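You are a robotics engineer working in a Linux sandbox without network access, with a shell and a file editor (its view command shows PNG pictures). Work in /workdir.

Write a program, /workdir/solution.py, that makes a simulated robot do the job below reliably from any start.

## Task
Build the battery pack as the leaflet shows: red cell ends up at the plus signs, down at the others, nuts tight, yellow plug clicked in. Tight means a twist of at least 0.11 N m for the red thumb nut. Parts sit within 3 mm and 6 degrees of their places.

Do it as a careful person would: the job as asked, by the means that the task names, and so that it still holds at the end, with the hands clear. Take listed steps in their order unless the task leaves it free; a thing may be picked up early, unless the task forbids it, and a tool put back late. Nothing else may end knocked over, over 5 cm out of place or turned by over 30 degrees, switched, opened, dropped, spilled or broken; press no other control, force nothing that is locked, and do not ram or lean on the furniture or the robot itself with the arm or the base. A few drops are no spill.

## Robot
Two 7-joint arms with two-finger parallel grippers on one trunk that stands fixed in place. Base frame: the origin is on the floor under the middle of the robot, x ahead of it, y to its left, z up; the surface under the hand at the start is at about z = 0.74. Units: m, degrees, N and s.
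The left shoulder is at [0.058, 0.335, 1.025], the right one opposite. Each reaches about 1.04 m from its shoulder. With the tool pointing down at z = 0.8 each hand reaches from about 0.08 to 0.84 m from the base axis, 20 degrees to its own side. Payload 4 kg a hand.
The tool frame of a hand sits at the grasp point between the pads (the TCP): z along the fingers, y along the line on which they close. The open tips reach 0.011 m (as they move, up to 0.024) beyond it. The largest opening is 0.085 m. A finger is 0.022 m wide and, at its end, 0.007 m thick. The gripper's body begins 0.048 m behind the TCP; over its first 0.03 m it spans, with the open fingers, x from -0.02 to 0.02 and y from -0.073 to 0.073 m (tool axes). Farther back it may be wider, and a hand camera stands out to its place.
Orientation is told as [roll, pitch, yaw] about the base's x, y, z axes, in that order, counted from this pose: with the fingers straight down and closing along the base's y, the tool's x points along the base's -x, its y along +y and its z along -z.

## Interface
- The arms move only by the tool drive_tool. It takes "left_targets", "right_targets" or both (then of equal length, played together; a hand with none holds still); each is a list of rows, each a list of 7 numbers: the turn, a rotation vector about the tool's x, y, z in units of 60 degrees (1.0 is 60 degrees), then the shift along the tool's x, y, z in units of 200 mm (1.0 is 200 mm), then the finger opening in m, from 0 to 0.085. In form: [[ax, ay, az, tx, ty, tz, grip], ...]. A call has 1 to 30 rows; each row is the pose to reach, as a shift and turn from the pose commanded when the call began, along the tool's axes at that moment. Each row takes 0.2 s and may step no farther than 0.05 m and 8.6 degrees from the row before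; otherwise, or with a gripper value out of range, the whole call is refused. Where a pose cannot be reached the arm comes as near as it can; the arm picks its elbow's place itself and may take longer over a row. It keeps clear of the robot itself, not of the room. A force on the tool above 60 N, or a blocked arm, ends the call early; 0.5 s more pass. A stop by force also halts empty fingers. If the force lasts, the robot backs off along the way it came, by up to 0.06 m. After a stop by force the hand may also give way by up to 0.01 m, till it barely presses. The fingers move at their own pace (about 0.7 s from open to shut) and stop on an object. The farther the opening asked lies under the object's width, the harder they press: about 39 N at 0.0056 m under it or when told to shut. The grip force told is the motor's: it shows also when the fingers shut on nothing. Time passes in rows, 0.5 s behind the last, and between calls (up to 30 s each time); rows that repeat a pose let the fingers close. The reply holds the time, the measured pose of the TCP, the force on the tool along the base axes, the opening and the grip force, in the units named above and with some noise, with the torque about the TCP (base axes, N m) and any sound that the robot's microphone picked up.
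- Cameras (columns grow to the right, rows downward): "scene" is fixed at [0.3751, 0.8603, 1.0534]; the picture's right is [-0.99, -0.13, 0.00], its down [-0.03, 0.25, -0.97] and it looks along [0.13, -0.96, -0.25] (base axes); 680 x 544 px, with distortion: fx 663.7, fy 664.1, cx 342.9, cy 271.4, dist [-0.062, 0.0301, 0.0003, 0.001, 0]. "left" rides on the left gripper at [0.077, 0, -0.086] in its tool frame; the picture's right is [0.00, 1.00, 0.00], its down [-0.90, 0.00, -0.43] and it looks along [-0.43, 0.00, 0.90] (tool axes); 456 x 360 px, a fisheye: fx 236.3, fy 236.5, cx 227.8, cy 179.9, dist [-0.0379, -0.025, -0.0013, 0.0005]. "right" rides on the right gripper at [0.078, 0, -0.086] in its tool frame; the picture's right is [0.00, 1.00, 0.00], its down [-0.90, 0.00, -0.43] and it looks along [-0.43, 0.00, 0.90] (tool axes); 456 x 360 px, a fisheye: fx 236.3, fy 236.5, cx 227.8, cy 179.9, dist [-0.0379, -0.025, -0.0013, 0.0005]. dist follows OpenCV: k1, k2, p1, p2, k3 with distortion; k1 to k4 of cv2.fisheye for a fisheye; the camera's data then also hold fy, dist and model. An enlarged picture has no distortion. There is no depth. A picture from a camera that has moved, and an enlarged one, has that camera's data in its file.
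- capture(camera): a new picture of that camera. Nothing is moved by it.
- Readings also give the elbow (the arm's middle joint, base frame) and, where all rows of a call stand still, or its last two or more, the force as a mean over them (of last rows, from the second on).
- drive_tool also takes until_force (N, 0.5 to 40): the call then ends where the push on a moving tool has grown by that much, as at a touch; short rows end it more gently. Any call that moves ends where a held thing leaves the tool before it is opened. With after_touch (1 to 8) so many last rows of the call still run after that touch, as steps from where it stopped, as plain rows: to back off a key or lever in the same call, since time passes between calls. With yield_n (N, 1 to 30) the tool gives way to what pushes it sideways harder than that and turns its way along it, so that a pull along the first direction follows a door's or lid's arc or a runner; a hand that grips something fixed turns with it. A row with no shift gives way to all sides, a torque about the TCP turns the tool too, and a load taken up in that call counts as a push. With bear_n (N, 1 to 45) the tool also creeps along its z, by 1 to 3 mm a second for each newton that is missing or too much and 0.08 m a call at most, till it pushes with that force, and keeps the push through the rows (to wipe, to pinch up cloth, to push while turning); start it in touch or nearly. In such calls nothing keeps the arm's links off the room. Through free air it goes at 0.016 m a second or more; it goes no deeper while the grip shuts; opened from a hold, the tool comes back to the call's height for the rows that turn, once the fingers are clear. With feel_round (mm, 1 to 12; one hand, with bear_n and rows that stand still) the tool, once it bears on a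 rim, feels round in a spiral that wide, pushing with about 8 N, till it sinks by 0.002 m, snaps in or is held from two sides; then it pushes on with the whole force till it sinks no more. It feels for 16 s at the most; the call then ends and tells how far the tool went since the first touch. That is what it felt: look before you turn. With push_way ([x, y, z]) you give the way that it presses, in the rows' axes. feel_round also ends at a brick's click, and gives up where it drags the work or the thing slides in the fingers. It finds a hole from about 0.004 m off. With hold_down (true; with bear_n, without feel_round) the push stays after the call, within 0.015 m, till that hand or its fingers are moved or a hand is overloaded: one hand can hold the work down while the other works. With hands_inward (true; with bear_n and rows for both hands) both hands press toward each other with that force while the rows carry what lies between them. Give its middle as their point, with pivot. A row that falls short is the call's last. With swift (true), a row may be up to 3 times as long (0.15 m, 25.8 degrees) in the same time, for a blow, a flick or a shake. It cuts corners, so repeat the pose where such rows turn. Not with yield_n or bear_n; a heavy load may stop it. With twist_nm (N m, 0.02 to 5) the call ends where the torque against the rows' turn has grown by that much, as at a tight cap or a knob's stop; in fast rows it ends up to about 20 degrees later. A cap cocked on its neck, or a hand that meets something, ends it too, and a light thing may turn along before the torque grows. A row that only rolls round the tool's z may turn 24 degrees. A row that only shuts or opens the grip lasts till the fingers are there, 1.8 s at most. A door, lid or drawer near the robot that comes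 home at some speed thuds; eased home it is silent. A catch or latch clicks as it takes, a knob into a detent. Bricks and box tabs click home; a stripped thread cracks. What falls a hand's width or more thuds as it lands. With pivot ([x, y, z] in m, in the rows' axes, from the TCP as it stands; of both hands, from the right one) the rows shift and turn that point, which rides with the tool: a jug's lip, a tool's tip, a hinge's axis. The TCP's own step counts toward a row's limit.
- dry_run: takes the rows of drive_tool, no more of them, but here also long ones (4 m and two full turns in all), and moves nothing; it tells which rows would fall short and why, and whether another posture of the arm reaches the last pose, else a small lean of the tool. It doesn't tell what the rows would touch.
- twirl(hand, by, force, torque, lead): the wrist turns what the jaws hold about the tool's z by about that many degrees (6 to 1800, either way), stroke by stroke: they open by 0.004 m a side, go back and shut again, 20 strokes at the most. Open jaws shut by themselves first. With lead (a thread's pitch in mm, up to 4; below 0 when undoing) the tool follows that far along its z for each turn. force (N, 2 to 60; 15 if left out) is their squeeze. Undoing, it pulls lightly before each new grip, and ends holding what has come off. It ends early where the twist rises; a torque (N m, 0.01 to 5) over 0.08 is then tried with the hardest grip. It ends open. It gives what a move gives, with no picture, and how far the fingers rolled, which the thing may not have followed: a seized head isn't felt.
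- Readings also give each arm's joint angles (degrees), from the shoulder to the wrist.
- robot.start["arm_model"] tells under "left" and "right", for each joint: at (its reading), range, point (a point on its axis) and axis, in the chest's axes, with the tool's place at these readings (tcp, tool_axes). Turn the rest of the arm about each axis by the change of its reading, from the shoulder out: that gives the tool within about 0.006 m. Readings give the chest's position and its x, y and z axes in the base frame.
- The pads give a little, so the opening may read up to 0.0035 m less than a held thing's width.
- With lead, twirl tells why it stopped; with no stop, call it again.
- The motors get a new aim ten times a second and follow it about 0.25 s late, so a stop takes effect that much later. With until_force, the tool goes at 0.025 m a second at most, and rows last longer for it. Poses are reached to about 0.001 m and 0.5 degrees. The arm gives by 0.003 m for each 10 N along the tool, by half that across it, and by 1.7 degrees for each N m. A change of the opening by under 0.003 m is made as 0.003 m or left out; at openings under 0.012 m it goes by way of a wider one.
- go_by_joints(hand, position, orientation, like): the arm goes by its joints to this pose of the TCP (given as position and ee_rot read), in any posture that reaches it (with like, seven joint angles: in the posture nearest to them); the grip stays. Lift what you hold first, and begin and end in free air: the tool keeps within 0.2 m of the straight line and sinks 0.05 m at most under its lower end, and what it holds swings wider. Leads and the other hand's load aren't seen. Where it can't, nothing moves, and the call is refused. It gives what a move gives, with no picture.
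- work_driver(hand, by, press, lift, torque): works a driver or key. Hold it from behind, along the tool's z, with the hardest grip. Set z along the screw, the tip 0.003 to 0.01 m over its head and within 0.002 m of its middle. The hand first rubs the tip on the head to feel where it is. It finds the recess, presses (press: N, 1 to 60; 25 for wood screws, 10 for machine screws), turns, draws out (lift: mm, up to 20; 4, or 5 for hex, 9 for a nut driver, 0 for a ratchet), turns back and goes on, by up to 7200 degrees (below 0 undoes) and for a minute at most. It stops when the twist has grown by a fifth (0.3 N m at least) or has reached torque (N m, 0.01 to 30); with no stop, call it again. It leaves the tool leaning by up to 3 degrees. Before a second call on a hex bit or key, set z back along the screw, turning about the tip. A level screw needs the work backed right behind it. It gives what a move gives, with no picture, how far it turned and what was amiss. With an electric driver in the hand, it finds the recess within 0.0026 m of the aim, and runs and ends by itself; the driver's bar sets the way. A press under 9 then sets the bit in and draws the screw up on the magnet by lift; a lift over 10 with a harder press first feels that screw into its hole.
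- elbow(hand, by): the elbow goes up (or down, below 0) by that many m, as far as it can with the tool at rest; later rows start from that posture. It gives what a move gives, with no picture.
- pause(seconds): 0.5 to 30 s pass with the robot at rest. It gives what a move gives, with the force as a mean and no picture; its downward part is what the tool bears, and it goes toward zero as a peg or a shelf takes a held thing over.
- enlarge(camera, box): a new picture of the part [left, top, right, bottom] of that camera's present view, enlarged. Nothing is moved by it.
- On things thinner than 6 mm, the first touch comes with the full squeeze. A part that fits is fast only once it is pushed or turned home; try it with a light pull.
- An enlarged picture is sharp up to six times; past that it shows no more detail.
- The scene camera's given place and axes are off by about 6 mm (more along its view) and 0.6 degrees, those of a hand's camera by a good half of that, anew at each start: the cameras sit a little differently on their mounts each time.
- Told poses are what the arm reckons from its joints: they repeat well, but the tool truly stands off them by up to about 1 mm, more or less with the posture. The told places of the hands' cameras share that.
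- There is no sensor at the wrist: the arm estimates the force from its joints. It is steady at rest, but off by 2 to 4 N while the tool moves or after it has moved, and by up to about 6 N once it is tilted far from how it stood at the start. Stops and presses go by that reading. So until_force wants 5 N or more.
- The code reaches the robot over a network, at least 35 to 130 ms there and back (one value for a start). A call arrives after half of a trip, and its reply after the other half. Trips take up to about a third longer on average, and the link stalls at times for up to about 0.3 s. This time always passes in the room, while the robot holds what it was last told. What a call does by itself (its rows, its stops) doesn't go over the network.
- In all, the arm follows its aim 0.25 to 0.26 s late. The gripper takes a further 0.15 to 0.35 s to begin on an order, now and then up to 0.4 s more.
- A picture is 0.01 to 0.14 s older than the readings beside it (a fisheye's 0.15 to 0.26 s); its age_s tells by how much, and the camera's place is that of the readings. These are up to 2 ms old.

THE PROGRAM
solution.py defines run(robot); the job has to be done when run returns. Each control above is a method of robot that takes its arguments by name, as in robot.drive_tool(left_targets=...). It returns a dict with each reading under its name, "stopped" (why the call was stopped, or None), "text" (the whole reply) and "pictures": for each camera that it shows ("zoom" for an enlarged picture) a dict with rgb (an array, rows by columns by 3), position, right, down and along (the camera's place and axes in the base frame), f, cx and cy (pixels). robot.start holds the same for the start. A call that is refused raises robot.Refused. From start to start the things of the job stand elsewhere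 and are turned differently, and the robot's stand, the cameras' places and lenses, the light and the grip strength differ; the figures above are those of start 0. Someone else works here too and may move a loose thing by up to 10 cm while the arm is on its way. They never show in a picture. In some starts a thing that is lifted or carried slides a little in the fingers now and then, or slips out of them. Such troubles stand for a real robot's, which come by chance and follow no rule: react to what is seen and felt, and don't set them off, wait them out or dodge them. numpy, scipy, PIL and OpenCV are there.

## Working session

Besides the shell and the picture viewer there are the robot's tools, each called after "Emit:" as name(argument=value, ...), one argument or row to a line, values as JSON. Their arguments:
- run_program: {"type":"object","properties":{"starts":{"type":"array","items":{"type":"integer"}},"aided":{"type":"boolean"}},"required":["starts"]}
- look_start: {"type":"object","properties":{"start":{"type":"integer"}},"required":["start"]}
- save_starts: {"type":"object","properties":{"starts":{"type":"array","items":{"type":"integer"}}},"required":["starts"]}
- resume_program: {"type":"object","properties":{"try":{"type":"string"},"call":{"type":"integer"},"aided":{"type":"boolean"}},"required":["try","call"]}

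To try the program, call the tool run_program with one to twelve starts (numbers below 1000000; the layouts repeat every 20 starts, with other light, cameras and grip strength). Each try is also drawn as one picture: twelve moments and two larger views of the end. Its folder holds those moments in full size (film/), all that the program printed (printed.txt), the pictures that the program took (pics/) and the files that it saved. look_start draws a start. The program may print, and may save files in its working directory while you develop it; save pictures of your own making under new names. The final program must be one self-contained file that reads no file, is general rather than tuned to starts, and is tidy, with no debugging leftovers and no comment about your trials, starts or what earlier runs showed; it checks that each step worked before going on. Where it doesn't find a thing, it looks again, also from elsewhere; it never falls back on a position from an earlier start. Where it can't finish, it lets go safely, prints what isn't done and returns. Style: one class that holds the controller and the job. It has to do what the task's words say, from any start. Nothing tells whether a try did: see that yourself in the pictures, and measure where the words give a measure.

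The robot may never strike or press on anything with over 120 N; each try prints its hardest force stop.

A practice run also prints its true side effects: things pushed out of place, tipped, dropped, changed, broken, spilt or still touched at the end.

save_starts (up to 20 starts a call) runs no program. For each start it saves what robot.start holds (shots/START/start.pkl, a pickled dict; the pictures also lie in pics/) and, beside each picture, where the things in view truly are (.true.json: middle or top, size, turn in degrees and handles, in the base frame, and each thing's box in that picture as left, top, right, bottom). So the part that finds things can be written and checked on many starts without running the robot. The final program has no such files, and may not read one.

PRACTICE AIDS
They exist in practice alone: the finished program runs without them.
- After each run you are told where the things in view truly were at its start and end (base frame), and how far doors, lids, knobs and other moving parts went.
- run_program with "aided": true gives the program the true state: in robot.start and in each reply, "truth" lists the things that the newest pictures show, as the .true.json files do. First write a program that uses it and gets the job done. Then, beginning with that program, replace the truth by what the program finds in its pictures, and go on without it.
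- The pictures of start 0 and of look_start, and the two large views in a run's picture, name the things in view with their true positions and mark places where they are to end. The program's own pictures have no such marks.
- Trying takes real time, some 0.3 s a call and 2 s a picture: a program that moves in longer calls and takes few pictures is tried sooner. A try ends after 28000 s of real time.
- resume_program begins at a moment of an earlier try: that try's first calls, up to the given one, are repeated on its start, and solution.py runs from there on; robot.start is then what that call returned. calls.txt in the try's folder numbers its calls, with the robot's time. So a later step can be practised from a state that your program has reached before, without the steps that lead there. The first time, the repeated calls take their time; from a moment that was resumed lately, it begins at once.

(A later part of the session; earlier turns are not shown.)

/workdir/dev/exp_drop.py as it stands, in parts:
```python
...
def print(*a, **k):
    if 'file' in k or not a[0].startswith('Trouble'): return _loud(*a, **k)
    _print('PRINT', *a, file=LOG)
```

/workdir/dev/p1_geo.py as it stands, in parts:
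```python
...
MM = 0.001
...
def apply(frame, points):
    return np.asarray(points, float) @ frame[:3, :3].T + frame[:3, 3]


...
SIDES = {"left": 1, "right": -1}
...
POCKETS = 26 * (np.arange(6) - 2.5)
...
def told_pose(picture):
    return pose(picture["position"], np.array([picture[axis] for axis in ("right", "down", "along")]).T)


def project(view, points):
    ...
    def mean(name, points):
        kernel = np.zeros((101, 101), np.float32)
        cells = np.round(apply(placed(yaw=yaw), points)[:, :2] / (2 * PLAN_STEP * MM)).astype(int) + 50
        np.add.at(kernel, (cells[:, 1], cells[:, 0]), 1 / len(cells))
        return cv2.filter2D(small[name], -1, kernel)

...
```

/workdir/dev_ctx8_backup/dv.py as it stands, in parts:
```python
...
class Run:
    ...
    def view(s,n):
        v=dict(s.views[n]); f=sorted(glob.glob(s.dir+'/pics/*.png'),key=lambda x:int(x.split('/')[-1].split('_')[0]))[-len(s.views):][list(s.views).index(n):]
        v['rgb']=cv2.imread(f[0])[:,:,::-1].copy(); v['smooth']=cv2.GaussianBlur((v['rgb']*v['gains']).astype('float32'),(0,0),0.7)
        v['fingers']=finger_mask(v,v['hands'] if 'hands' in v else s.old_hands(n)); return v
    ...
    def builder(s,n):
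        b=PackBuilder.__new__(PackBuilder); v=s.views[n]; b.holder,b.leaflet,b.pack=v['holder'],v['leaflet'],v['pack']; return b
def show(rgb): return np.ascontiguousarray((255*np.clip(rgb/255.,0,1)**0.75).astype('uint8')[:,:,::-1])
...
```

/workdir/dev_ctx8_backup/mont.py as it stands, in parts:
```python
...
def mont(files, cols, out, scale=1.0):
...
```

Emit:
run_program(
  starts=[700,702,705,708,709,710,711,713,716,717,718,719],
  aided=true,
)

```text
start 700: the program ran to its end; ended at 911 s after 481 calls; force stops 0; side effects: none; picture: runs/020_start700/film.png
truly, at the start (base frame, m): green cell middle [0.493, 0.286, 0.759], turned -98.0 degrees; green cell middle [0.487, 0.245, 0.759], turned -98.0 degrees; green cell middle [0.482, 0.203, 0.759], turned -98.0 degrees; green cell middle [0.476, 0.162, 0.759], turned -98.0 degrees; green cell middle [0.47, 0.12, 0.759], turned -98.0 degrees; green cell middle [0.464, 0.078, 0.759], turned -98.0 degrees; grey cell frame middle [0.446, -0.28, 0.747], turned -78.0 degrees; copper link middle [0.687, 0.019, 0.748], turned 4.0 degrees; copper link middle [0.73, -0.351, 0.748], turned 39.0 degrees; copper link middle [0.48, 0.009, 0.748], turned 22.0 degrees; blue pack cover middle [0.576, -0.319, 0.747], turned -99.0 degrees; red thumb nut middle [0.599, 0.343, 0.746], turned 83.0 degrees; red thumb nut middle [0.709, 0.273, 0.746], turned 20.0 degrees; yellow arming plug middle [0.564, 0.188, 0.746], turned -127.0 degrees; cell board middle [0.479, 0.182, 0.745], turned -98.0 degrees; plug rest middle [0.632, 0.186, 0.746], turned -95.0 degrees
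truly, at the end (base frame, m): green cell middle [0.493, 0.286, 0.759], turned -98.0 degrees; green cell middle [0.487, 0.245, 0.759], turned -98.0 degrees; green cell middle [0.482, 0.203, 0.759], turned -98.0 degrees; green cell middle [0.476, 0.162, 0.759], turned -98.0 degrees; green cell middle [0.47, 0.12, 0.759], turned -98.0 degrees; green cell middle [0.465, 0.078, 0.759], turned -98.0 degrees; grey cell frame middle [0.604, -0.022, 0.791], turned -95.0 degrees; copper link middle [0.687, 0.019, 0.748], turned 4.0 degrees; copper link middle [0.73, -0.351, 0.748], turned 39.0 degrees; copper link middle [0.478, 0.01, 0.748], turned 23.0 degrees; blue pack cover middle [0.604, -0.022, 0.805], turned 85.0 degrees; red thumb nut middle [0.599, 0.343, 0.746], turned 83.0 degrees; red thumb nut middle [0.709, 0.273, 0.746], turned 20.0 degrees; yellow arming plug middle [0.593, -0.138, 0.77], turned -95.0 degrees; folded yellow club t-shirt middle [0.524, 0.653, 0.771], turned -94.0 degrees; folded yellow club t-shirt middle [0.528, 0.657, 0.75], turned -96.0 degrees
The pack is built.

start 702: the program ran to its end; ended at 1286 s after 728 calls; force stops 0; side effects: none; picture: runs/020_start702/film.png
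truly, at the start (base frame, m): green cell middle [0.419, 0.324, 0.759], turned -94.0 degrees; green cell middle [0.416, 0.282, 0.759], turned -94.0 degrees; green cell middle [0.413, 0.24, 0.759], turned -94.0 degrees; green cell middle [0.41, 0.198, 0.759], turned -94.0 degrees; green cell middle [0.407, 0.156, 0.759], turned -94.0 degrees; green cell middle [0.404, 0.114, 0.759], turned -94.0 degrees; grey cell frame middle [0.438, -0.092, 0.747], turned -88.0 degrees; copper link middle [0.609, -0.164, 0.748], turned 112.0 degrees; copper link middle [0.385, -0.05, 0.748], turned 85.0 degrees; copper link middle [0.621, -0.36, 0.748], turned 132.0 degrees; blue pack cover middle [0.506, -0.331, 0.747], turned -100.0 degrees; red thumb nut middle [0.501, 0.281, 0.746], turned 167.0 degrees; red thumb nut middle [0.657, 0.215, 0.746], turned -58.0 degrees; yellow arming plug middle [0.504, 0.189, 0.746], turned 79.0 degrees; plug rest middle [0.564, 0.182, 0.746], turned -91.0 degrees; cell board middle [0.412, 0.219, 0.745], turned -94.0 degrees
truly, at the end (base frame, m): green cell middle [0.419, 0.324, 0.759], turned -94.0 degrees; green cell middle [0.416, 0.282, 0.759], turned -94.0 degrees; green cell middle [0.413, 0.24, 0.759], turned -94.0 degrees; green cell middle [0.41, 0.198, 0.759], turned -94.0 degrees; green cell middle [0.407, 0.156, 0.759], turned -94.0 degrees; green cell middle [0.404, 0.114, 0.759], turned -94.0 degrees; grey cell frame middle [0.549, -0.027, 0.791], turned -91.0 degrees; copper link middle [0.609, -0.164, 0.748], turned 112.0 degrees; copper link middle [0.385, -0.05, 0.748], turned 85.0 degrees; copper link middle [0.621, -0.36, 0.748], turned 132.0 degrees; blue pack cover middle [0.483, -0.029, 0.747], turned -92.0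 degrees; red thumb nut middle [0.501, 0.281, 0.746], turned 167.0 degrees; red thumb nut middle [0.657, 0.215, 0.746], turned -58.0 degrees; yellow arming plug middle [0.496, -0.134, 0.753], turned 132.0 degrees; folded yellow club t-shirt middle [0.426, 0.64, 0.771], turned -90.0 degrees; cell board middle [0.412, 0.219, 0.745], turned -94.0 degrees
FAILED cover
FAILED plug
The pack is built.

start 705: the program ran to its end; ended at 895 s after 448 calls; force stops 0; side effects: none; picture: runs/020_start705/film.png
truly, at the start (base frame, m): green cell middle [0.44, 0.346, 0.759], turned -89.0 degrees; green cell middle [0.44, 0.304, 0.759], turned -89.0 degrees; green cell middle [0.441, 0.262, 0.759], turned -89.0 degrees; green cell middle [0.442, 0.22, 0.759], turned -89.0 degrees; green cell middle [0.443, 0.178, 0.759], turned -89.0 degrees; green cell middle [0.444, 0.136, 0.759], turned -89.0 degrees; grey cell frame middle [0.455, -0.281, 0.747], turned -77.0 degrees; copper link middle [0.458, -0.021, 0.748], turned -110.0 degrees; copper link middle [0.519, -0.435, 0.748], turned 37.0 degrees; copper link middle [0.679, -0.359, 0.748], turned 13.0 degrees; blue pack cover middle [0.563, -0.28, 0.747], turned -76.0 degrees; red thumb nut middle [0.661, 0.273, 0.746], turned 114.0 degrees; red thumb nut middle [0.513, 0.223, 0.746], turned 130.0 degrees; yellow arming plug middle [0.74, 0.19, 0.746], turned -38.0 degrees; cell board middle [0.442, 0.241, 0.745], turned -89.0 degrees; plug rest middle [0.581, 0.223, 0.746], turned -88.0 degrees
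truly, at the end (base frame, m): green cell middle [0.44, 0.346, 0.759], turned -89.0 degrees; green cell middle [0.44, 0.304, 0.759], turned -89.0 degrees; green cell middle [0.441, 0.262, 0.759], turned -89.0 degrees; green cell middle [0.442, 0.22, 0.759], turned -89.0 degrees; green cell middle [0.443, 0.178, 0.759], turned -89.0 degrees; green cell middle [0.444, 0.136, 0.759], turned -89.0 degrees; grey cell frame middle [0.579, 0.013, 0.791], turned -88.0 degrees; copper link middle [0.453, -0.02, 0.748], turned -102.0 degrees; copper link middle [0.519, -0.435, 0.748], turned 37.0 degrees; copper link middle [0.679, -0.359, 0.748], turned 13.0 degrees; blue pack cover middle [0.579, 0.013, 0.805], turned 93.0 degrees; red thumb nut middle [0.661, 0.273, 0.746], turned 114.0 degrees; red thumb nut middle [0.513, 0.223, 0.746], turned 130.0 degrees; yellow arming plug middle [0.584, -0.103, 0.77], turned 92.0 degrees; cell board middle [0.442, 0.241, 0.745], turned -89.0 degrees; folded yellow club t-shirt middle [0.415, 0.672, 0.771], turned -86.0 degrees
The pack is built.

start 708: the program ran to its end; ended at 1281 s after 663 calls; force stops 0; side effects: none; picture: runs/020_start708/film.png
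truly, at the start (base frame, m): green cell middle [0.448, 0.28, 0.759], turned -101.0 degrees; green cell middle [0.44, 0.239, 0.759], turned -101.0 degrees; green cell middle [0.431, 0.198, 0.759], turned -101.0 degrees; green cell middle [0.423, 0.156, 0.759], turned -101.0 degrees; green cell middle [0.415, 0.115, 0.759], turned -101.0 degrees; green cell middle [0.407, 0.074, 0.759], turned -101.0 degrees; grey cell frame middle [0.424, -0.113, 0.747], turned -105.0 degrees; copper link middle [0.429, -0.272, 0.748], turned 4.0 degrees; copper link middle [0.606, -0.396, 0.748], turned 53.0 degrees; copper link middle [0.628, -0.083, 0.748], turned 22.0 degrees; blue pack cover middle [0.423, -0.433, 0.747], turned -130.0 degrees; red thumb nut middle [0.668, 0.279, 0.746], turned 16.0 degrees; red thumb nut middle [0.535, 0.2, 0.746], turned -68.0 degrees; yellow arming plug middle [0.515, 0.14, 0.746], turned 114.0 degrees; cell holder middle [0.543, -0.086, 0.784], turned -94.0 degrees; leaflet middle [0.77, -0.128, 0.873], turned -93.0 degrees
truly, at the end (base frame, m): 
FAILED frame
FAILED cover
FAILED plug
The pack is built.

start 709: the program ran to its end; ended at 497 s after 291 calls; force stops 0; side effects: none; picture: runs/020_start709/film.png
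truly, at the start (base frame, m): green cell middle [0.616, 0.32, 0.759], turned -94.0 degrees; green cell middle [0.614, 0.278, 0.759], turned -94.0 degrees; green cell middle [0.611, 0.236, 0.759], turned -94.0 degrees; green cell middle [0.608, 0.194, 0.759], turned -94.0 degrees; green cell middle [0.606, 0.152, 0.759], turned -94.0 degrees; green cell middle [0.603, 0.111, 0.759], turned -94.0 degrees; grey cell frame middle [0.529, -0.321, 0.747], turned -97.0 degrees; copper link middle [0.754, -0.235, 0.748], turned -133.0 degrees; copper link middle [0.548, -0.179, 0.748], turned 67.0 degrees; copper link middle [0.739, -0.325, 0.748], turned -139.0 degrees; blue pack cover middle [0.662, -0.302, 0.747], turned -102.0 degrees; red thumb nut middle [0.824, 0.341, 0.746], turned 122.0 degrees; red thumb nut middle [0.71, 0.244, 0.746], turned 119.0 degrees; yellow arming plug middle [0.803, 0.136, 0.746], turned -37.0 degrees; cell board middle [0.61, 0.215, 0.745], turned -94.0 degrees; cell holder middle [0.713, -0.046, 0.784], turned -97.0 degrees
truly, at the end (base frame, m): green cell middle [0.616, 0.32, 0.759], turned -94.0 degrees; green cell middle [0.614, 0.278, 0.759], turned -94.0 degrees; green cell middle [0.611, 0.236, 0.759], turned -94.0 degrees; green cell middle [0.608, 0.194, 0.759], turned -94.0 degrees; green cell middle [0.606, 0.152, 0.759], turned -94.0 degrees; green cell middle [0.603, 0.111, 0.759], turned -94.0 degrees; grey cell frame middle [0.529, -0.321, 0.747], turned -97.0 degrees; copper link middle [0.754, -0.235, 0.748], turned -133.0 degrees; copper link middle [0.548, -0.179, 0.748], turned 67.0 degrees; copper link middle [0.739, -0.325, 0.748], turned -139.0 degrees; blue pack cover middle [0.662, -0.302, 0.747],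 turned -102.0 degrees; red thumb nut middle [0.824, 0.341, 0.746], turned 122.0 degrees; red thumb nut middle [0.71, 0.244, 0.746], turned 119.0 degrees; yellow arming plug middle [0.803, 0.136, 0.746], turned -37.0 degrees; damper middle [0.416, -0.766, 0.8], turned -97.0 degrees; cell board middle [0.61, 0.215, 0.745], turned -94.0 degrees
FAILED frame
FAILED cover
FAILED plug
The pack is built.

start 710: the program ran to its end; ended at 1007 s after 535 calls; force stops 0; side effects: none; picture: runs/020_start710/film.png
truly, at the start (base frame, m): green cell middle [0.364, 0.342, 0.759], turned -80.0 degrees; green cell middle [0.371, 0.3, 0.759], turned -80.0 degrees; green cell middle [0.379, 0.259, 0.759], turned -80.0 degrees; green cell middle [0.386, 0.218, 0.759], turned -80.0 degrees; green cell middle [0.393, 0.176, 0.759], turned -80.0 degrees; green cell middle [0.4, 0.135, 0.759], turned -80.0 degrees; grey cell frame middle [0.431, -0.187, 0.747], turned -81.0 degrees; copper link middle [0.759, -0.303, 0.748], turned -112.0 degrees; copper link middle [0.609, -0.355, 0.748], turned 2.0 degrees; copper link middle [0.393, -0.021, 0.748], turned -112.0 degrees; blue pack cover middle [0.532, -0.269, 0.747], turned -85.0 degrees; red thumb nut middle [0.441, 0.423, 0.746], turned -92.0 degrees; red thumb nut middle [0.492, 0.328, 0.746], turned -156.0 degrees; yellow arming plug middle [0.467, 0.249, 0.746], turned 24.0 degrees; cell holder middle [0.537, 0.01, 0.784], turned -85.0 degrees; cell board middle [0.382, 0.238, 0.745], turned -80.0 degrees
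truly, at the end (base frame, m): green cell middle [0.364, 0.342, 0.759], turned -80.0 degrees; green cell middle [0.371, 0.3, 0.759], turned -80.0 degrees; green cell middle [0.379, 0.259, 0.759], turned -80.0 degrees; green cell middle [0.386, 0.218, 0.759], turned -80.0 degrees; green cell middle [0.393, 0.176, 0.759], turned -80.0 degrees; green cell middle [0.4, 0.135, 0.759], turned -80.0 degrees; grey cell frame middle [0.537, 0.022, 0.791], turned -84.0 degrees; copper link middle [0.759, -0.303, 0.748], turned -112.0 degrees; copper link middle [0.609, -0.355, 0.748], turned 2.0 degrees; copper link middle [0.39, -0.022, 0.748], turned -111.0 degrees; blue pack cover middle [0.536, 0.021, 0.805], turned -84.0 degrees; red thumb nut middle [0.441, 0.423, 0.746], turned -92.0 degrees; red thumb nut middle [0.492, 0.328, 0.746], turned -156.0 degrees; yellow arming plug middle [0.548, -0.094, 0.77], turned 96.0 degrees; cell board middle [0.382, 0.238, 0.745], turned -80.0 degrees; folded yellow club t-shirt middle [0.336, 0.671, 0.771], turned -83.0 degrees
The pack is built.

start 711: the program ran to its end; ended at 792 s after 413 calls; force stops 0; side effects: none; picture: runs/020_start711/film.png
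truly, at the start (base frame, m): green cell middle [0.344, 0.314, 0.759], turned -81.0 degrees; green cell middle [0.351, 0.273, 0.759], turned -81.0 degrees; green cell middle [0.357, 0.231, 0.759], turned -81.0 degrees; green cell middle [0.364, 0.19, 0.759], turned -81.0 degrees; green cell middle [0.37, 0.148, 0.759], turned -81.0 degrees; green cell middle [0.376, 0.107, 0.759], turned -81.0 degrees; grey cell frame middle [0.389, -0.195, 0.747], turned -85.0 degrees; copper link middle [0.576, -0.006, 0.748], turned -47.0 degrees; copper link middle [0.551, -0.165, 0.748], turned 61.0 degrees; copper link middle [0.652, -0.343, 0.748], turned 147.0 degrees; blue pack cover middle [0.488, -0.298, 0.747], turned -77.0 degrees; red thumb nut middle [0.568, 0.27, 0.746], turned -175.0 degrees; red thumb nut middle [0.436, 0.266, 0.746], turned -3.0 degrees; yellow arming plug middle [0.437, 0.218, 0.748], turned 173.0 degrees; plug rest middle [0.491, 0.275, 0.746], turned -86.0 degrees; cell holder middle [0.498, 0.053, 0.784], turned -86.0 degrees
truly, at the end (base frame, m): green cell middle [0.344, 0.314, 0.759], turned -81.0 degrees; green cell middle [0.351, 0.273, 0.759], turned -81.0 degrees; green cell middle [0.357, 0.231, 0.759], turned -81.0 degrees; green cell middle [0.364, 0.19, 0.759], turned -81.0 degrees; green cell middle [0.37, 0.148, 0.759], turned -81.0 degrees; green cell middle [0.376, 0.107, 0.759], turned -81.0 degrees; grey cell frame middle [0.497, 0.065, 0.791], turned -86.0 degrees; copper link middle [0.576, -0.006, 0.748], turned -47.0 degrees; copper link middle [0.551, -0.165, 0.748], turned 61.0 degrees; copper link middle [0.652, -0.343, 0.748], turned 147.0 degrees; blue pack cover middle [0.497, 0.065, 0.805], turned 94.0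 degrees; red thumb nut middle [0.568, 0.27, 0.746], turned -175.0 degrees; red thumb nut middle [0.436, 0.266, 0.746], turned -3.0 degrees; yellow arming plug middle [0.507, -0.051, 0.77], turned -85.0 degrees; plug rest middle [0.491, 0.275, 0.746], turned -86.0 degrees; cell board middle [0.36, 0.21, 0.745], turned -81.0 degrees
The pack is built.

start 713: the program ran to its end; ended at 2016 s after 1114 calls; force stops 0; side effects: none; picture: runs/020_start713/film.png
truly, at the start (base frame, m): green cell middle [0.394, 0.327, 0.759], turned -99.0 degrees; green cell middle [0.388, 0.286, 0.759], turned -99.0 degrees; green cell middle [0.381, 0.245, 0.759], turned -99.0 degrees; green cell middle [0.375, 0.203, 0.759], turned -99.0 degrees; green cell middle [0.368, 0.162, 0.759], turned -99.0 degrees; green cell middle [0.362, 0.12, 0.759], turned -99.0 degrees; grey cell frame middle [0.372, -0.238, 0.747], turned -92.0 degrees; copper link middle [0.355, -0.419, 0.748], turned -104.0 degrees; copper link middle [0.679, -0.395, 0.748], turned 121.0 degrees; copper link middle [0.599, -0.37, 0.748], turned -4.0 degrees; blue pack cover middle [0.434, -0.335, 0.747], turned -88.0 degrees; red thumb nut middle [0.486, 0.253, 0.746], turned 38.0 degrees; red thumb nut middle [0.552, 0.206, 0.746], turned -61.0 degrees; yellow arming plug middle [0.577, 0.122, 0.746], turned -59.0 degrees; plug rest middle [0.506, 0.153, 0.746], turned -92.0 degrees; cell board middle [0.378, 0.224, 0.745], turned -99.0 degrees
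truly, at the end (base frame, m): green cell middle [0.394, 0.327, 0.759], turned -99.0 degrees; green cell middle [0.388, 0.286, 0.759], turned -99.0 degrees; green cell middle [0.381, 0.245, 0.759], turned -99.0 degrees; green cell middle [0.375, 0.203, 0.759], turned -99.0 degrees; green cell middle [0.368, 0.162, 0.759], turned -99.0 degrees; green cell middle [0.362, 0.12, 0.759], turned -99.0 degrees; grey cell frame middle [0.442, -0.058, 0.751], turned -92.0 degrees; copper link middle [0.355, -0.419, 0.748], turned -104.0 degrees; copper link middle [0.679, -0.395, 0.748], turned 121.0 degrees; copper link middle [0.599, -0.37, 0.748], turned -4.0 degrees; blue pack cover middle [0.491, -0.056, 0.791], turned -92.0 degrees; red thumb nut middle [0.486, 0.253, 0.746], turned 38.0 degrees; red thumb nut middle [0.552, 0.206, 0.746], turned -61.0 degrees; yellow arming plug middle [0.443, -0.172, 0.755], turned 69.0 degrees; folded yellow club t-shirt middle [0.37, 0.612, 0.771], turned -90.0 degrees; folded yellow club t-shirt middle [0.373, 0.616, 0.75], turned -93.0 degrees
FAILED frame
FAILED cover
FAILED plug
The pack is built.

start 716: the program ran to its end; ended at 779 s after 404 calls; force stops 0; side effects: none; picture: runs/020_start716/film.png
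truly, at the start (base frame, m): green cell middle [0.432, 0.25, 0.759], turned -97.0 degrees; green cell middle [0.427, 0.209, 0.759], turned -97.0 degrees; green cell middle [0.422, 0.167, 0.759], turned -97.0 degrees; green cell middle [0.417, 0.125, 0.759], turned -97.0 degrees; green cell middle [0.413, 0.083, 0.759], turned -97.0 degrees; green cell middle [0.408, 0.042, 0.759], turned -97.0 degrees; grey cell frame middle [0.398, -0.275, 0.747], turned -79.0 degrees; copper link middle [0.451, -0.135, 0.748], turned -34.0 degrees; copper link middle [0.628, -0.039, 0.748], turned 142.0 degrees; copper link middle [0.522, -0.275, 0.748], turned 102.0 degrees; blue pack cover middle [0.661, -0.389, 0.747], turned -139.0 degrees; red thumb nut middle [0.659, 0.375, 0.746], turned 143.0 degrees; red thumb nut middle [0.638, 0.175, 0.746], turned 85.0 degrees; yellow arming plug middle [0.648, 0.094, 0.746], turned -131.0 degrees; plug rest middle [0.556, 0.149, 0.746], turned -92.0 degrees; cell board middle [0.42, 0.146, 0.745], turned -97.0 degrees
truly, at the end (base frame, m): green cell middle [0.432, 0.25, 0.759], turned -97.0 degrees; green cell middle [0.427, 0.209, 0.759], turned -97.0 degrees; green cell middle [0.422, 0.167, 0.759], turned -97.0 degrees; green cell middle [0.417, 0.125, 0.759], turned -97.0 degrees; green cell middle [0.413, 0.083, 0.759], turned -97.0 degrees; green cell middle [0.408, 0.042, 0.759], turned -97.0 degrees; grey cell frame middle [0.538, -0.061, 0.791], turned -92.0 degrees; copper link middle [0.451, -0.135, 0.748], turned -34.0 degrees; copper link middle [0.628, -0.039, 0.748], turned 142.0 degrees; copper link middle [0.522, -0.275, 0.748], turned 102.0 degrees; blue pack cover middle [0.538, -0.061, 0.805], turned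 -92.0 degrees; red thumb nut middle [0.659, 0.375, 0.746], turned 143.0 degrees; red thumb nut middle [0.638, 0.175, 0.746], turned 85.0 degrees; yellow arming plug middle [0.533, -0.177, 0.77], turned 88.0 degrees; folded yellow club t-shirt middle [0.426, 0.609, 0.771], turned -91.0 degrees; folded yellow club t-shirt middle [0.429, 0.613, 0.75], turned -94.0 degrees
The pack is built.

start 717: the program ran to its end; ended at 1374 s after 793 calls; force stops 0; side effects: none; picture: runs/020_start717/film.png
truly, at the start (base frame, m): green cell middle [0.525, 0.289, 0.759], turned -96.0 degrees; green cell middle [0.52, 0.248, 0.759], turned -96.0 degrees; green cell middle [0.515, 0.206, 0.759], turned -96.0 degrees; green cell middle [0.51, 0.164, 0.759], turned -96.0 degrees; green cell middle [0.506, 0.122, 0.759], turned -96.0 degrees; green cell middle [0.501, 0.081, 0.759], turned -96.0 degrees; grey cell frame middle [0.524, -0.451, 0.747], turned 93.0 degrees; copper link middle [0.457, -0.121, 0.748], turned -180.0 degrees; copper link middle [0.425, -0.282, 0.748], turned 95.0 degrees; copper link middle [0.423, -0.177, 0.748], turned 85.0 degrees; blue pack cover middle [0.687, -0.422, 0.747], turned 179.0 degrees; red thumb nut middle [0.713, 0.343, 0.746], turned 104.0 degrees; red thumb nut middle [0.639, 0.254, 0.746], turned 116.0 degrees; yellow arming plug middle [0.594, 0.087, 0.746], turned 89.0 degrees; cell holder middle [0.585, -0.096, 0.784], turned -92.0 degrees; cell board middle [0.513, 0.185, 0.745], turned -96.0 degrees
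truly, at the end (base frame, m): green cell middle [0.525, 0.289, 0.759], turned -96.0 degrees; green cell middle [0.52, 0.248, 0.759], turned -96.0 degrees; green cell middle [0.515, 0.206, 0.759], turned -96.0 degrees; green cell middle [0.51, 0.164, 0.759], turned -96.0 degrees; green cell middle [0.505, 0.123, 0.759], turned -97.0 degrees; green cell middle [0.501, 0.081, 0.759], turned -97.0 degrees; grey cell frame middle [0.492, -0.138, 0.747], turned 69.0 degrees; copper link middle [0.454, -0.112, 0.748], turned 180.0 degrees; copper link middle [0.425, -0.282, 0.748], turned 95.0 degrees; copper link middle [0.423, -0.177, 0.748], turned 85.0 degrees; blue pack cover middle [0.586, -0.083, 0.791], turned -92.0 degrees; red thumb nut middle [0.713, 0.343, 0.746], turned 104.0 degrees; red thumb nut middle [0.639, 0.254, 0.746], turned 116.0 degrees; yellow arming plug middle [0.527, -0.188, 0.75], turned -145.0 degrees; folded yellow club t-shirt middle [0.474, 0.586, 0.771], turned -91.0 degrees; folded yellow club t-shirt middle [0.477, 0.59, 0.75], turned -94.0 degrees
FAILED frame
FAILED cover
FAILED plug
The pack is built.

start 718: the program ran to its end; ended at 360 s after 290 calls; force stops 0; side effects: none; picture: runs/020_start718/film.png
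truly, at the start (base frame, m): green cell middle [0.46, 0.268, 0.759], turned -100.0 degrees; green cell middle [0.453, 0.226, 0.759], turned -100.0 degrees; green cell middle [0.446, 0.185, 0.759], turned -100.0 degrees; green cell middle [0.438, 0.144, 0.759], turned -100.0 degrees; green cell middle [0.431, 0.102, 0.759], turned -100.0 degrees; green cell middle [0.424, 0.061, 0.759], turned -100.0 degrees; grey cell frame middle [0.379, -0.211, 0.747], turned -78.0 degrees; copper link middle [0.635, -0.408, 0.748], turned 45.0 degrees; copper link middle [0.393, -0.074, 0.748], turned -14.0 degrees; copper link middle [0.646, -0.283, 0.748], turned 92.0 degrees; blue pack cover middle [0.486, -0.283, 0.747], turned 86.0 degrees; red thumb nut middle [0.553, 0.426, 0.746], turned 17.0 degrees; red thumb nut middle [0.703, 0.231, 0.746], turned 9.0 degrees; yellow arming plug middle [0.616, 0.165, 0.746], turned -137.0 degrees; plug rest middle [0.553, 0.194, 0.746], turned -96.0 degrees; cell board middle [0.442, 0.164, 0.745], turned -100.0 degrees
truly, at the end (base frame, m): green cell middle [0.46, 0.268, 0.759], turned -100.0 degrees; green cell middle [0.453, 0.226, 0.759], turned -100.0 degrees; green cell middle [0.446, 0.185, 0.759], turned -100.0 degrees; green cell middle [0.438, 0.144, 0.759], turned -100.0 degrees; green cell middle [0.431, 0.102, 0.759], turned -100.0 degrees; green cell middle [0.424, 0.061, 0.759], turned -100.0 degrees; grey cell frame middle [0.379, -0.211, 0.747], turned -78.0 degrees; copper link middle [0.635, -0.408, 0.748], turned 45.0 degrees; copper link middle [0.393, -0.074, 0.748], turned -14.0 degrees; copper link middle [0.646, -0.283, 0.748], turned 92.0 degrees; blue pack cover middle [0.486, -0.283, 0.747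], turned 86.0 degrees; red thumb nut middle [0.553, 0.426, 0.746], turned 17.0 degrees; red thumb nut middle [0.703, 0.231, 0.746], turned 9.0 degrees; yellow arming plug middle [0.616, 0.165, 0.746], turned -137.0 degrees; folded yellow club t-shirt middle [0.45, 0.661, 0.771], turned -94.0 degrees; cell board middle [0.442, 0.164, 0.745], turned -100.0 degrees
FAILED frame
FAILED cover
FAILED plug
The pack is built.

start 719: the program ran to its end; ended at 767 s after 416 calls; force stops 0; side effects: none; picture: runs/020_start719/film.png
truly, at the start (base frame, m): green cell middle [0.433, 0.319, 0.759], turned -88.0 degrees; green cell middle [0.434, 0.277, 0.759], turned -88.0 degrees; green cell middle [0.436, 0.235, 0.759], turned -88.0 degrees; green cell middle [0.437, 0.194, 0.759], turned -88.0 degrees; green cell middle [0.438, 0.152, 0.759], turned -88.0 degrees; green cell middle [0.44, 0.11, 0.759], turned -88.0 degrees; grey cell frame middle [0.471, -0.267, 0.747], turned -79.0 degrees; copper link middle [0.672, -0.386, 0.748], turned -112.0 degrees; copper link middle [0.676, -0.08, 0.748], turned -45.0 degrees; copper link middle [0.64, -0.242, 0.748], turned -71.0 degrees; blue pack cover middle [0.578, -0.241, 0.747], turned -90.0 degrees; red thumb nut middle [0.527, 0.428, 0.746], turned 172.0 degrees; red thumb nut middle [0.521, 0.356, 0.746], turned -17.0 degrees; yellow arming plug middle [0.646, 0.184, 0.746], turned 31.0 degrees; cell board middle [0.436, 0.215, 0.745], turned -88.0 degrees; plug rest middle [0.562, 0.231, 0.746], turned -83.0 degrees
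truly, at the end (base frame, m): green cell middle [0.433, 0.319, 0.759], turned -88.0 degrees; green cell middle [0.434, 0.277, 0.759], turned -88.0 degrees; green cell middle [0.436, 0.235, 0.759], turned -88.0 degrees; green cell middle [0.437, 0.194, 0.759], turned -88.0 degrees; green cell middle [0.438, 0.152, 0.759], turned -88.0 degrees; green cell middle [0.44, 0.11, 0.759], turned -88.0 degrees; grey cell frame middle [0.577, 0.022, 0.791], turned -83.0 degrees; copper link middle [0.672, -0.386, 0.748], turned -112.0 degrees; copper link middle [0.64, -0.242, 0.748], turned -71.0 degrees; blue pack cover middle [0.577, 0.022, 0.805], turned -83.0 degrees; red thumb nut middle [0.527, 0.428, 0.746], turned 172.0 degrees; red thumb nut middle [0.521, 0.356, 0.746], turned -17.0 degrees; yellow arming plug middle [0.59, -0.094, 0.77], turned -83.0 degrees; folded yellow club t-shirt middle [0.363, 0.666, 0.771], turned -82.0 degrees; cell board middle [0.436, 0.215, 0.745], turned -88.0 degrees; folded yellow club t-shirt middle [0.366, 0.671, 0.75], turned -85.0 degrees
The pack is built.
```

```bash
cd /workdir && for s in 709 718 708 702 713 717; do echo == $s; grep -nE "CAL|DROP|FAILED|PRINT" runs/020_start$s/log.txt | grep -v "slipped" | cut -c1-130 | awk -F: '{k=$2 $3} k!=p{print} {p=k}'; done
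```

```text
== 709
16:CAL right [-1.33 1.09 1.77 | 0.1 0.3 -0.1] holder [710.74 -59.74 740.46 | -0.0 -0.0 -97.1] [0.99 0.99 1.02]
28:CAL left [-2.20 -4.43 1.29 | -0.0 -0.2 0.2] holder [711.22 -60.03 741.36 | -0.0 -0.0 -97.0] [1.16 1.15 1.14]
40:PRINT Trouble: the holder couldn't be measured.
111:FAILED frame
122:PRINT Trouble: the holder couldn't be measured.
193:FAILED cover
201:PRINT Trouble: the holder couldn't be measured.
251:FAILED plug
252:PRINT The pack is built.
== 718
16:CAL right [1.26 -1.61 -1.51 | -0.4 0.0 -0.1] holder [520.02 -40.02 740.27 | -0.0 -0.0 -95.5] [1.05 1.13 1.28]
27:CAL left [-0.03 1.43 1.22 | 0.2 0.2 -0.1] holder [521.59 -14.48 739.02 | -0.0 -0.0 -95.7] [0.98 1.05 1.19]
39:PRINT Trouble: the holder couldn't be measured.
110:FAILED frame
121:PRINT Trouble: the holder couldn't be measured.
192:FAILED cover
200:PRINT Trouble: the holder couldn't be measured.
250:FAILED plug
251:PRINT The pack is built.
== 708
16:CAL right [-2.29 -2.15 -0.09 | -0.1 0.2 0.2] holder [543.79 -74.65 739.57 | -0.0 -0.0 -93.9] [1.02 1.01 1.04]
27:CAL left [2.12 -2.72 4.38 | 0.1 -0.1 0.2] holder [543.16 -74.29 740.37 | -0.0 -0.0 -94.0] [1.15 1.13 1.15]
50:PRINT Trouble: the frame is no longer where it was.
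99:DROP frame right [-0.00 -105.00 96.50 | -0.0 -0.0 -180.0]
169:PRINT Trouble: no frame was found that can be picked up.
665:FAILED frame
683:DROP cover right [279.26 -105.04 51.92 | -0.1 0.1 152.2]
704:DROP cover right [172.75 -104.93 63.13 | -0.1 -0.2 159.8]
797:PRINT Trouble: the cover is no longer where it was.
990:FAILED cover
1009:DROP plug left [-64.15 -77.87 57.86 | -2.3 -31.4 8.2]
1114:DROP plug right [32.72 -80.49 59.74 | -0.5 -57.8 0.8]
1160:PRINT Trouble: the left arm was stopped in row 30 (left hand): the arm was blocked (upper arm on something outside); the comm
1162:PRINT Trouble: the left arm is at its limit.
1211:PRINT Trouble: the left hand met something on its way to the plug.
1292:PRINT Trouble: the left hand missed the plug.
1336:FAILED plug
1337:PRINT The pack is built.
== 702
16:CAL right [-1.90 -2.73 3.95 | -0.4 -0.1 -0.2] holder [548.26 -27.48 740.31 | -0.0 -0.0 -91.2] [1.41 1.43 1.52]
27:CAL left [-0.92 -3.35 6.05 | -0.0 -0.2 -0.0] holder [549.05 -27.92 739.96 | -0.0 -0.0 -91.3] [1.4  1.36 1.42]
59:DROP frame right [26.63 -106.90 73.11 | -0.0 -0.0 1.3]
86:DROP frame right [-0.00 -105.00 96.50 | -0.0 -0.0 0.0]
113:DROP frame right [-0.00 -105.00 96.50 | 0.0 -0.0 -0.0]
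175:DROP cover right [20.23 -105.00 92.63 | -0.0 -0.0 179.4]
198:DROP cover right [0.01 -23.21 96.52 | 0.0 0.1 180.0]
301:PRINT Trouble: no cover was found that can be picked up.
383:PRINT Trouble: the left hand missed the cover.
494:PRINT Trouble: no cover was found that can be picked up.
727:FAILED cover
760:DROP plug right [116.11 -54.63 47.88 | -127.4 0.6 -127.0]
812:DROP plug left [110.47 -49.42 72.82 | 9.0 -5.8 115.4]
942:PRINT Trouble: the left hand missed the plug.
1301:FAILED plug
1302:PRINT The pack is built.
== 713
16:CAL right [-1.97 1.42 0.71 | 0.1 -0.1 0.0] holder [489.92 -57.25 739.66 | -0.0 -0.0 -91.6] [1.4  1.45 1.63]
27:CAL left [1.77 -0.55 0.56 | -0.3 0.0 0.0] holder [490.48 -30.56 741.83 | -0.0 -0.0 -91.6] [1.12 1.17 1.31]
58:DROP frame right [-0.04 -67.05 96.43 | 0.0 -0.0 0.0]
95:DROP frame right [-0.13 -79.88 95.14 | -0.1 -0.1 0.3]
268:PRINT Trouble: no frame was found that can be picked up.
874:FAILED frame
891:DROP cover right [21.51 -105.00 92.01 | -0.0 0.0 -179.8]
975:DROP cover left [99.55 -107.22 128.31 | -1.6 127.5 20.5]
1017:PRINT Trouble: the cover isn't seen in its seat.
1397:FAILED cover
1432:DROP plug right [116.02 -54.69 47.95 | -0.5 -90.1 0.0]
1485:PRINT Trouble: the right hand missed the plug.
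2014:PRINT Trouble: the left hand met something on its way to the plug.
2308:PRINT Trouble: the plug is no longer where it was.
2348:PRINT Trouble: the left hand met something on its way to the plug.
2349:FAILED plug
2350:PRINT The pack is built.
== 717
16:CAL right [0.81 0.17 4.68 | 0.3 0.2 0.3] holder [584.78 -83.71 740.36 | -0.0 -0.0 -92.2] [1.2  1.27 1.48]
27:CAL left [-0.60 -0.26 -3.86 | 0.5 -0.2 -0.2] holder [585.55 -83.65 740.46 | -0.0 -0.0 -92.3] [1.19 1.28 1.48]
55:DROP frame right [130.05 -104.98 75.93 | 0.0 -0.0 2.0]
84:DROP frame right [72.90 -105.02 67.35 | 0.1 0.1 176.2]
187:PRINT Trouble: no frame was found that can be picked up.
529:FAILED frame
546:DROP cover right [331.75 50.08 38.04 | -0.0 0.0 91.8]
567:DROP cover right [330.89 -61.10 38.13 | -0.1 0.1 92.1]
608:PRINT Trouble: the cover isn't seen in its seat.
867:PRINT Trouble: the right hand missed the cover.
928:PRINT Trouble: the cover isn't seen in its seat.
929:FAILED cover
949:DROP plug left [-166.69 -77.87 44.07 | 0.1 0.1 -12.1]
990:PRINT Trouble: the plug is no longer where it was.
1032:DROP plug right [-125.87 -67.55 50.79 | -33.4 13.0 -121.9]
1080:PRINT Trouble: the right hand missed the plug.
1124:PRINT Trouble: the left arm was stopped in row 1 (left hand): the held thing left the tool; the commanded pose is now the mea
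1232:DROP plug right [115.99 -54.84 47.60 | -0.4 -89.9 0.2]
1283:PRINT Trouble: the right hand met something on its way to the plug.
1325:PRINT Trouble: the left hand met something on its way to the plug.
1326:FAILED plug
1327:PRINT The pack is built.
```

```bash
cd /workdir && export OMP_NUM_THREADS=1; cat > dev/t_cal.py <<'E'
import sys,re; sys.path.insert(0,'dev')
from dv import *
ims=[]
for d in sorted(glob.glob('runs/01[489]_*')+glob.glob('runs/02*')):
    run=d[5:8]+':'+d[14:]
    try: r=Run(run)
    except Exception: continue
    out=[]
    st=pickle.loads(r.states[max(r.states)])
    for hand in SIDES:
        ns=[n for n,v in r.views.items() if v.get('hand')==hand and v.get('model')!='fisheye']
        caps=[n for n,v in r.views.items() if v.get('hand')==hand and v.get('model')=='fisheye' and n<ns[5]]
        n=min(k for k in ns if k>max(caps)); v=r.view(n); b=r.builder(n)
        P=MM*np.c_[POCKETS,np.zeros(6),np.full(6,10)]
        e=project(v,apply(b.holder,P)); t=project({**v,'pose':told_pose(v)@st['cams'][hand][0]},apply(st['holder'],P))
        ax=(e[-1]-e[0])/130; m=(t-e).mean(0); out.append('%s %5.1f %5.1f'%(hand[0],m@ax/(ax@ax),m@(ax[::-1]*[1,-1])/(ax@ax)))
        if run+hand[0] in sys.argv[1:]:
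            im=show(v['rgb']*v['gains']); [cv2.circle(im,tuple(p.astype(int)),3,(0,255,255),-1) for p in e]; ims.append(im)
    print(run,*out,end=' | ')
mont(ims,4,'dev/m.png',1)
E
python3 dev/t_cal.py 020:709r 020:718r 020:713l 018:517l
```

```text
014:300 l  -0.2  -0.5 r   8.2   3.0 | 014:301 l  -3.2  -0.2 r   2.2   1.1 | 014:306 l  -2.8  -1.3 r  -1.8  -0.9 | 014:309 l  -6.1  -1.6 r   2.0  -3.4 | Traceback (most recent call last):
  File "/workdir/dev/t_cal.py", line 9, in <module>
    st=pickle.loads(r.states[max(r.states)])
                             ~~~^^^^^^^^^^
ValueError: max() iterable argument is empty
```

```bash
cd /workdir && export OMP_NUM_THREADS=1; sed -i 's/    out=\[\]/    out=[]\n    if not r.states: continue/' dev/t_cal.py; python3 dev/t_cal.py 020:709r 020:718r 020:713l 018:517l
```

```text
014:300 l  -0.2  -0.5 r   8.2   3.0 | 014:301 l  -3.2  -0.2 r   2.2   1.1 | 014:306 l  -2.8  -1.3 r  -1.8  -0.9 | 014:309 l  -6.1  -1.6 r   2.0  -3.4 | 014:311 l  -2.0   4.4 r  -3.0  -3.2 | 014:313 l  -0.3  -4.4 r  -3.2  -2.1 | 014:314 l   0.6  -4.3 r  -2.2  -2.3 | 014:315 l  -0.9   0.7 r  -2.5   3.7 | 014:317 l   2.8  -1.6 r   0.9 -11.9 | 014:318 l   1.5   1.4 r  -2.0  -3.8 | 014:319 l  -8.8  -4.4 r   3.7   1.0 | 018:310 l  -1.0  -3.9 r  -5.8   2.7 | 018:500 l  -4.3  -6.1 r  -4.8  -3.9 | 018:501 l   0.4   2.0 r   3.8  -1.7 | 018:502 l  -3.3   1.2 r   5.2  -1.7 | 018:505 l   1.2  -0.2 r  -5.7 -15.8 | 018:509 l   0.3   0.6 r  -1.3   0.3 | 018:511 l  -4.3   2.9 r   4.8  -2.9 | 018:512 l  -3.3  -1.2 r  -1.8  -3.4 | 018:513 l  -1.0   1.3 r   4.8  -8.7 | 018:517 l  -0.3   4.0 r  -2.7  -1.2 | 018:518 l  -4.0   2.1 r   1.0  -4.1 | 018:519 l  -5.6   3.3 r  -3.0  -1.5 | 019:600 l  -3.2  -2.0 r   8.2  -0.7 | 019:601 l  -0.1   1.9 r   6.6  -5.6 | 019:603 l  -4.2   1.7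 r   4.7  -0.8 | 019:604 l  -3.1   3.5 r  -5.4  -3.5 | 019:606 l   0.6  -2.1 r  -4.5  -6.9 | 019:607 l  -2.9  -0.5 r  -0.4  -2.5 | 019:608 l  -3.0  -1.9 r   2.9  -4.3 | 019:609 l   0.1  -0.5 r   2.2   0.3 | 019:612 l   6.2   0.5 r   3.9  -5.7 | 019:614 l  -0.1   1.9 r   2.4   0.0 | 019:615 l  -4.2  -3.0 r   1.2  -0.7 | 019:616 l  -4.2   0.9 r  -0.9  -3.2 | 020:700 l  -3.8  -2.5 r  -0.4 -16.9 | 020:702 l  -1.1  -1.5 r   0.5   1.3 | 020:705 l  -2.3  -2.0 r  -6.2  -8.3 | 020:708 l  -1.8   1.6 r   2.6  -2.6 | 020:709 l  -3.6  -2.5 r  23.7   0.8 | 020:710 l   0.5   0.5 r   2.1  -3.9 | 020:711 l  -4.1   4.8 r   4.7  -8.3 | 020:713 l   1.0   2.1 r   2.9   2.5 | 020:716 l   0.4   1.9 r   6.6  -2.1 | 020:717 l  -4.2  -1.9 r  -2.3  -3.3 | 020:718 l   0.7   0.8 r  24.9  -1.6 | 020:719 l   1.9   1.7 r   4.6  -3.1 | 
```

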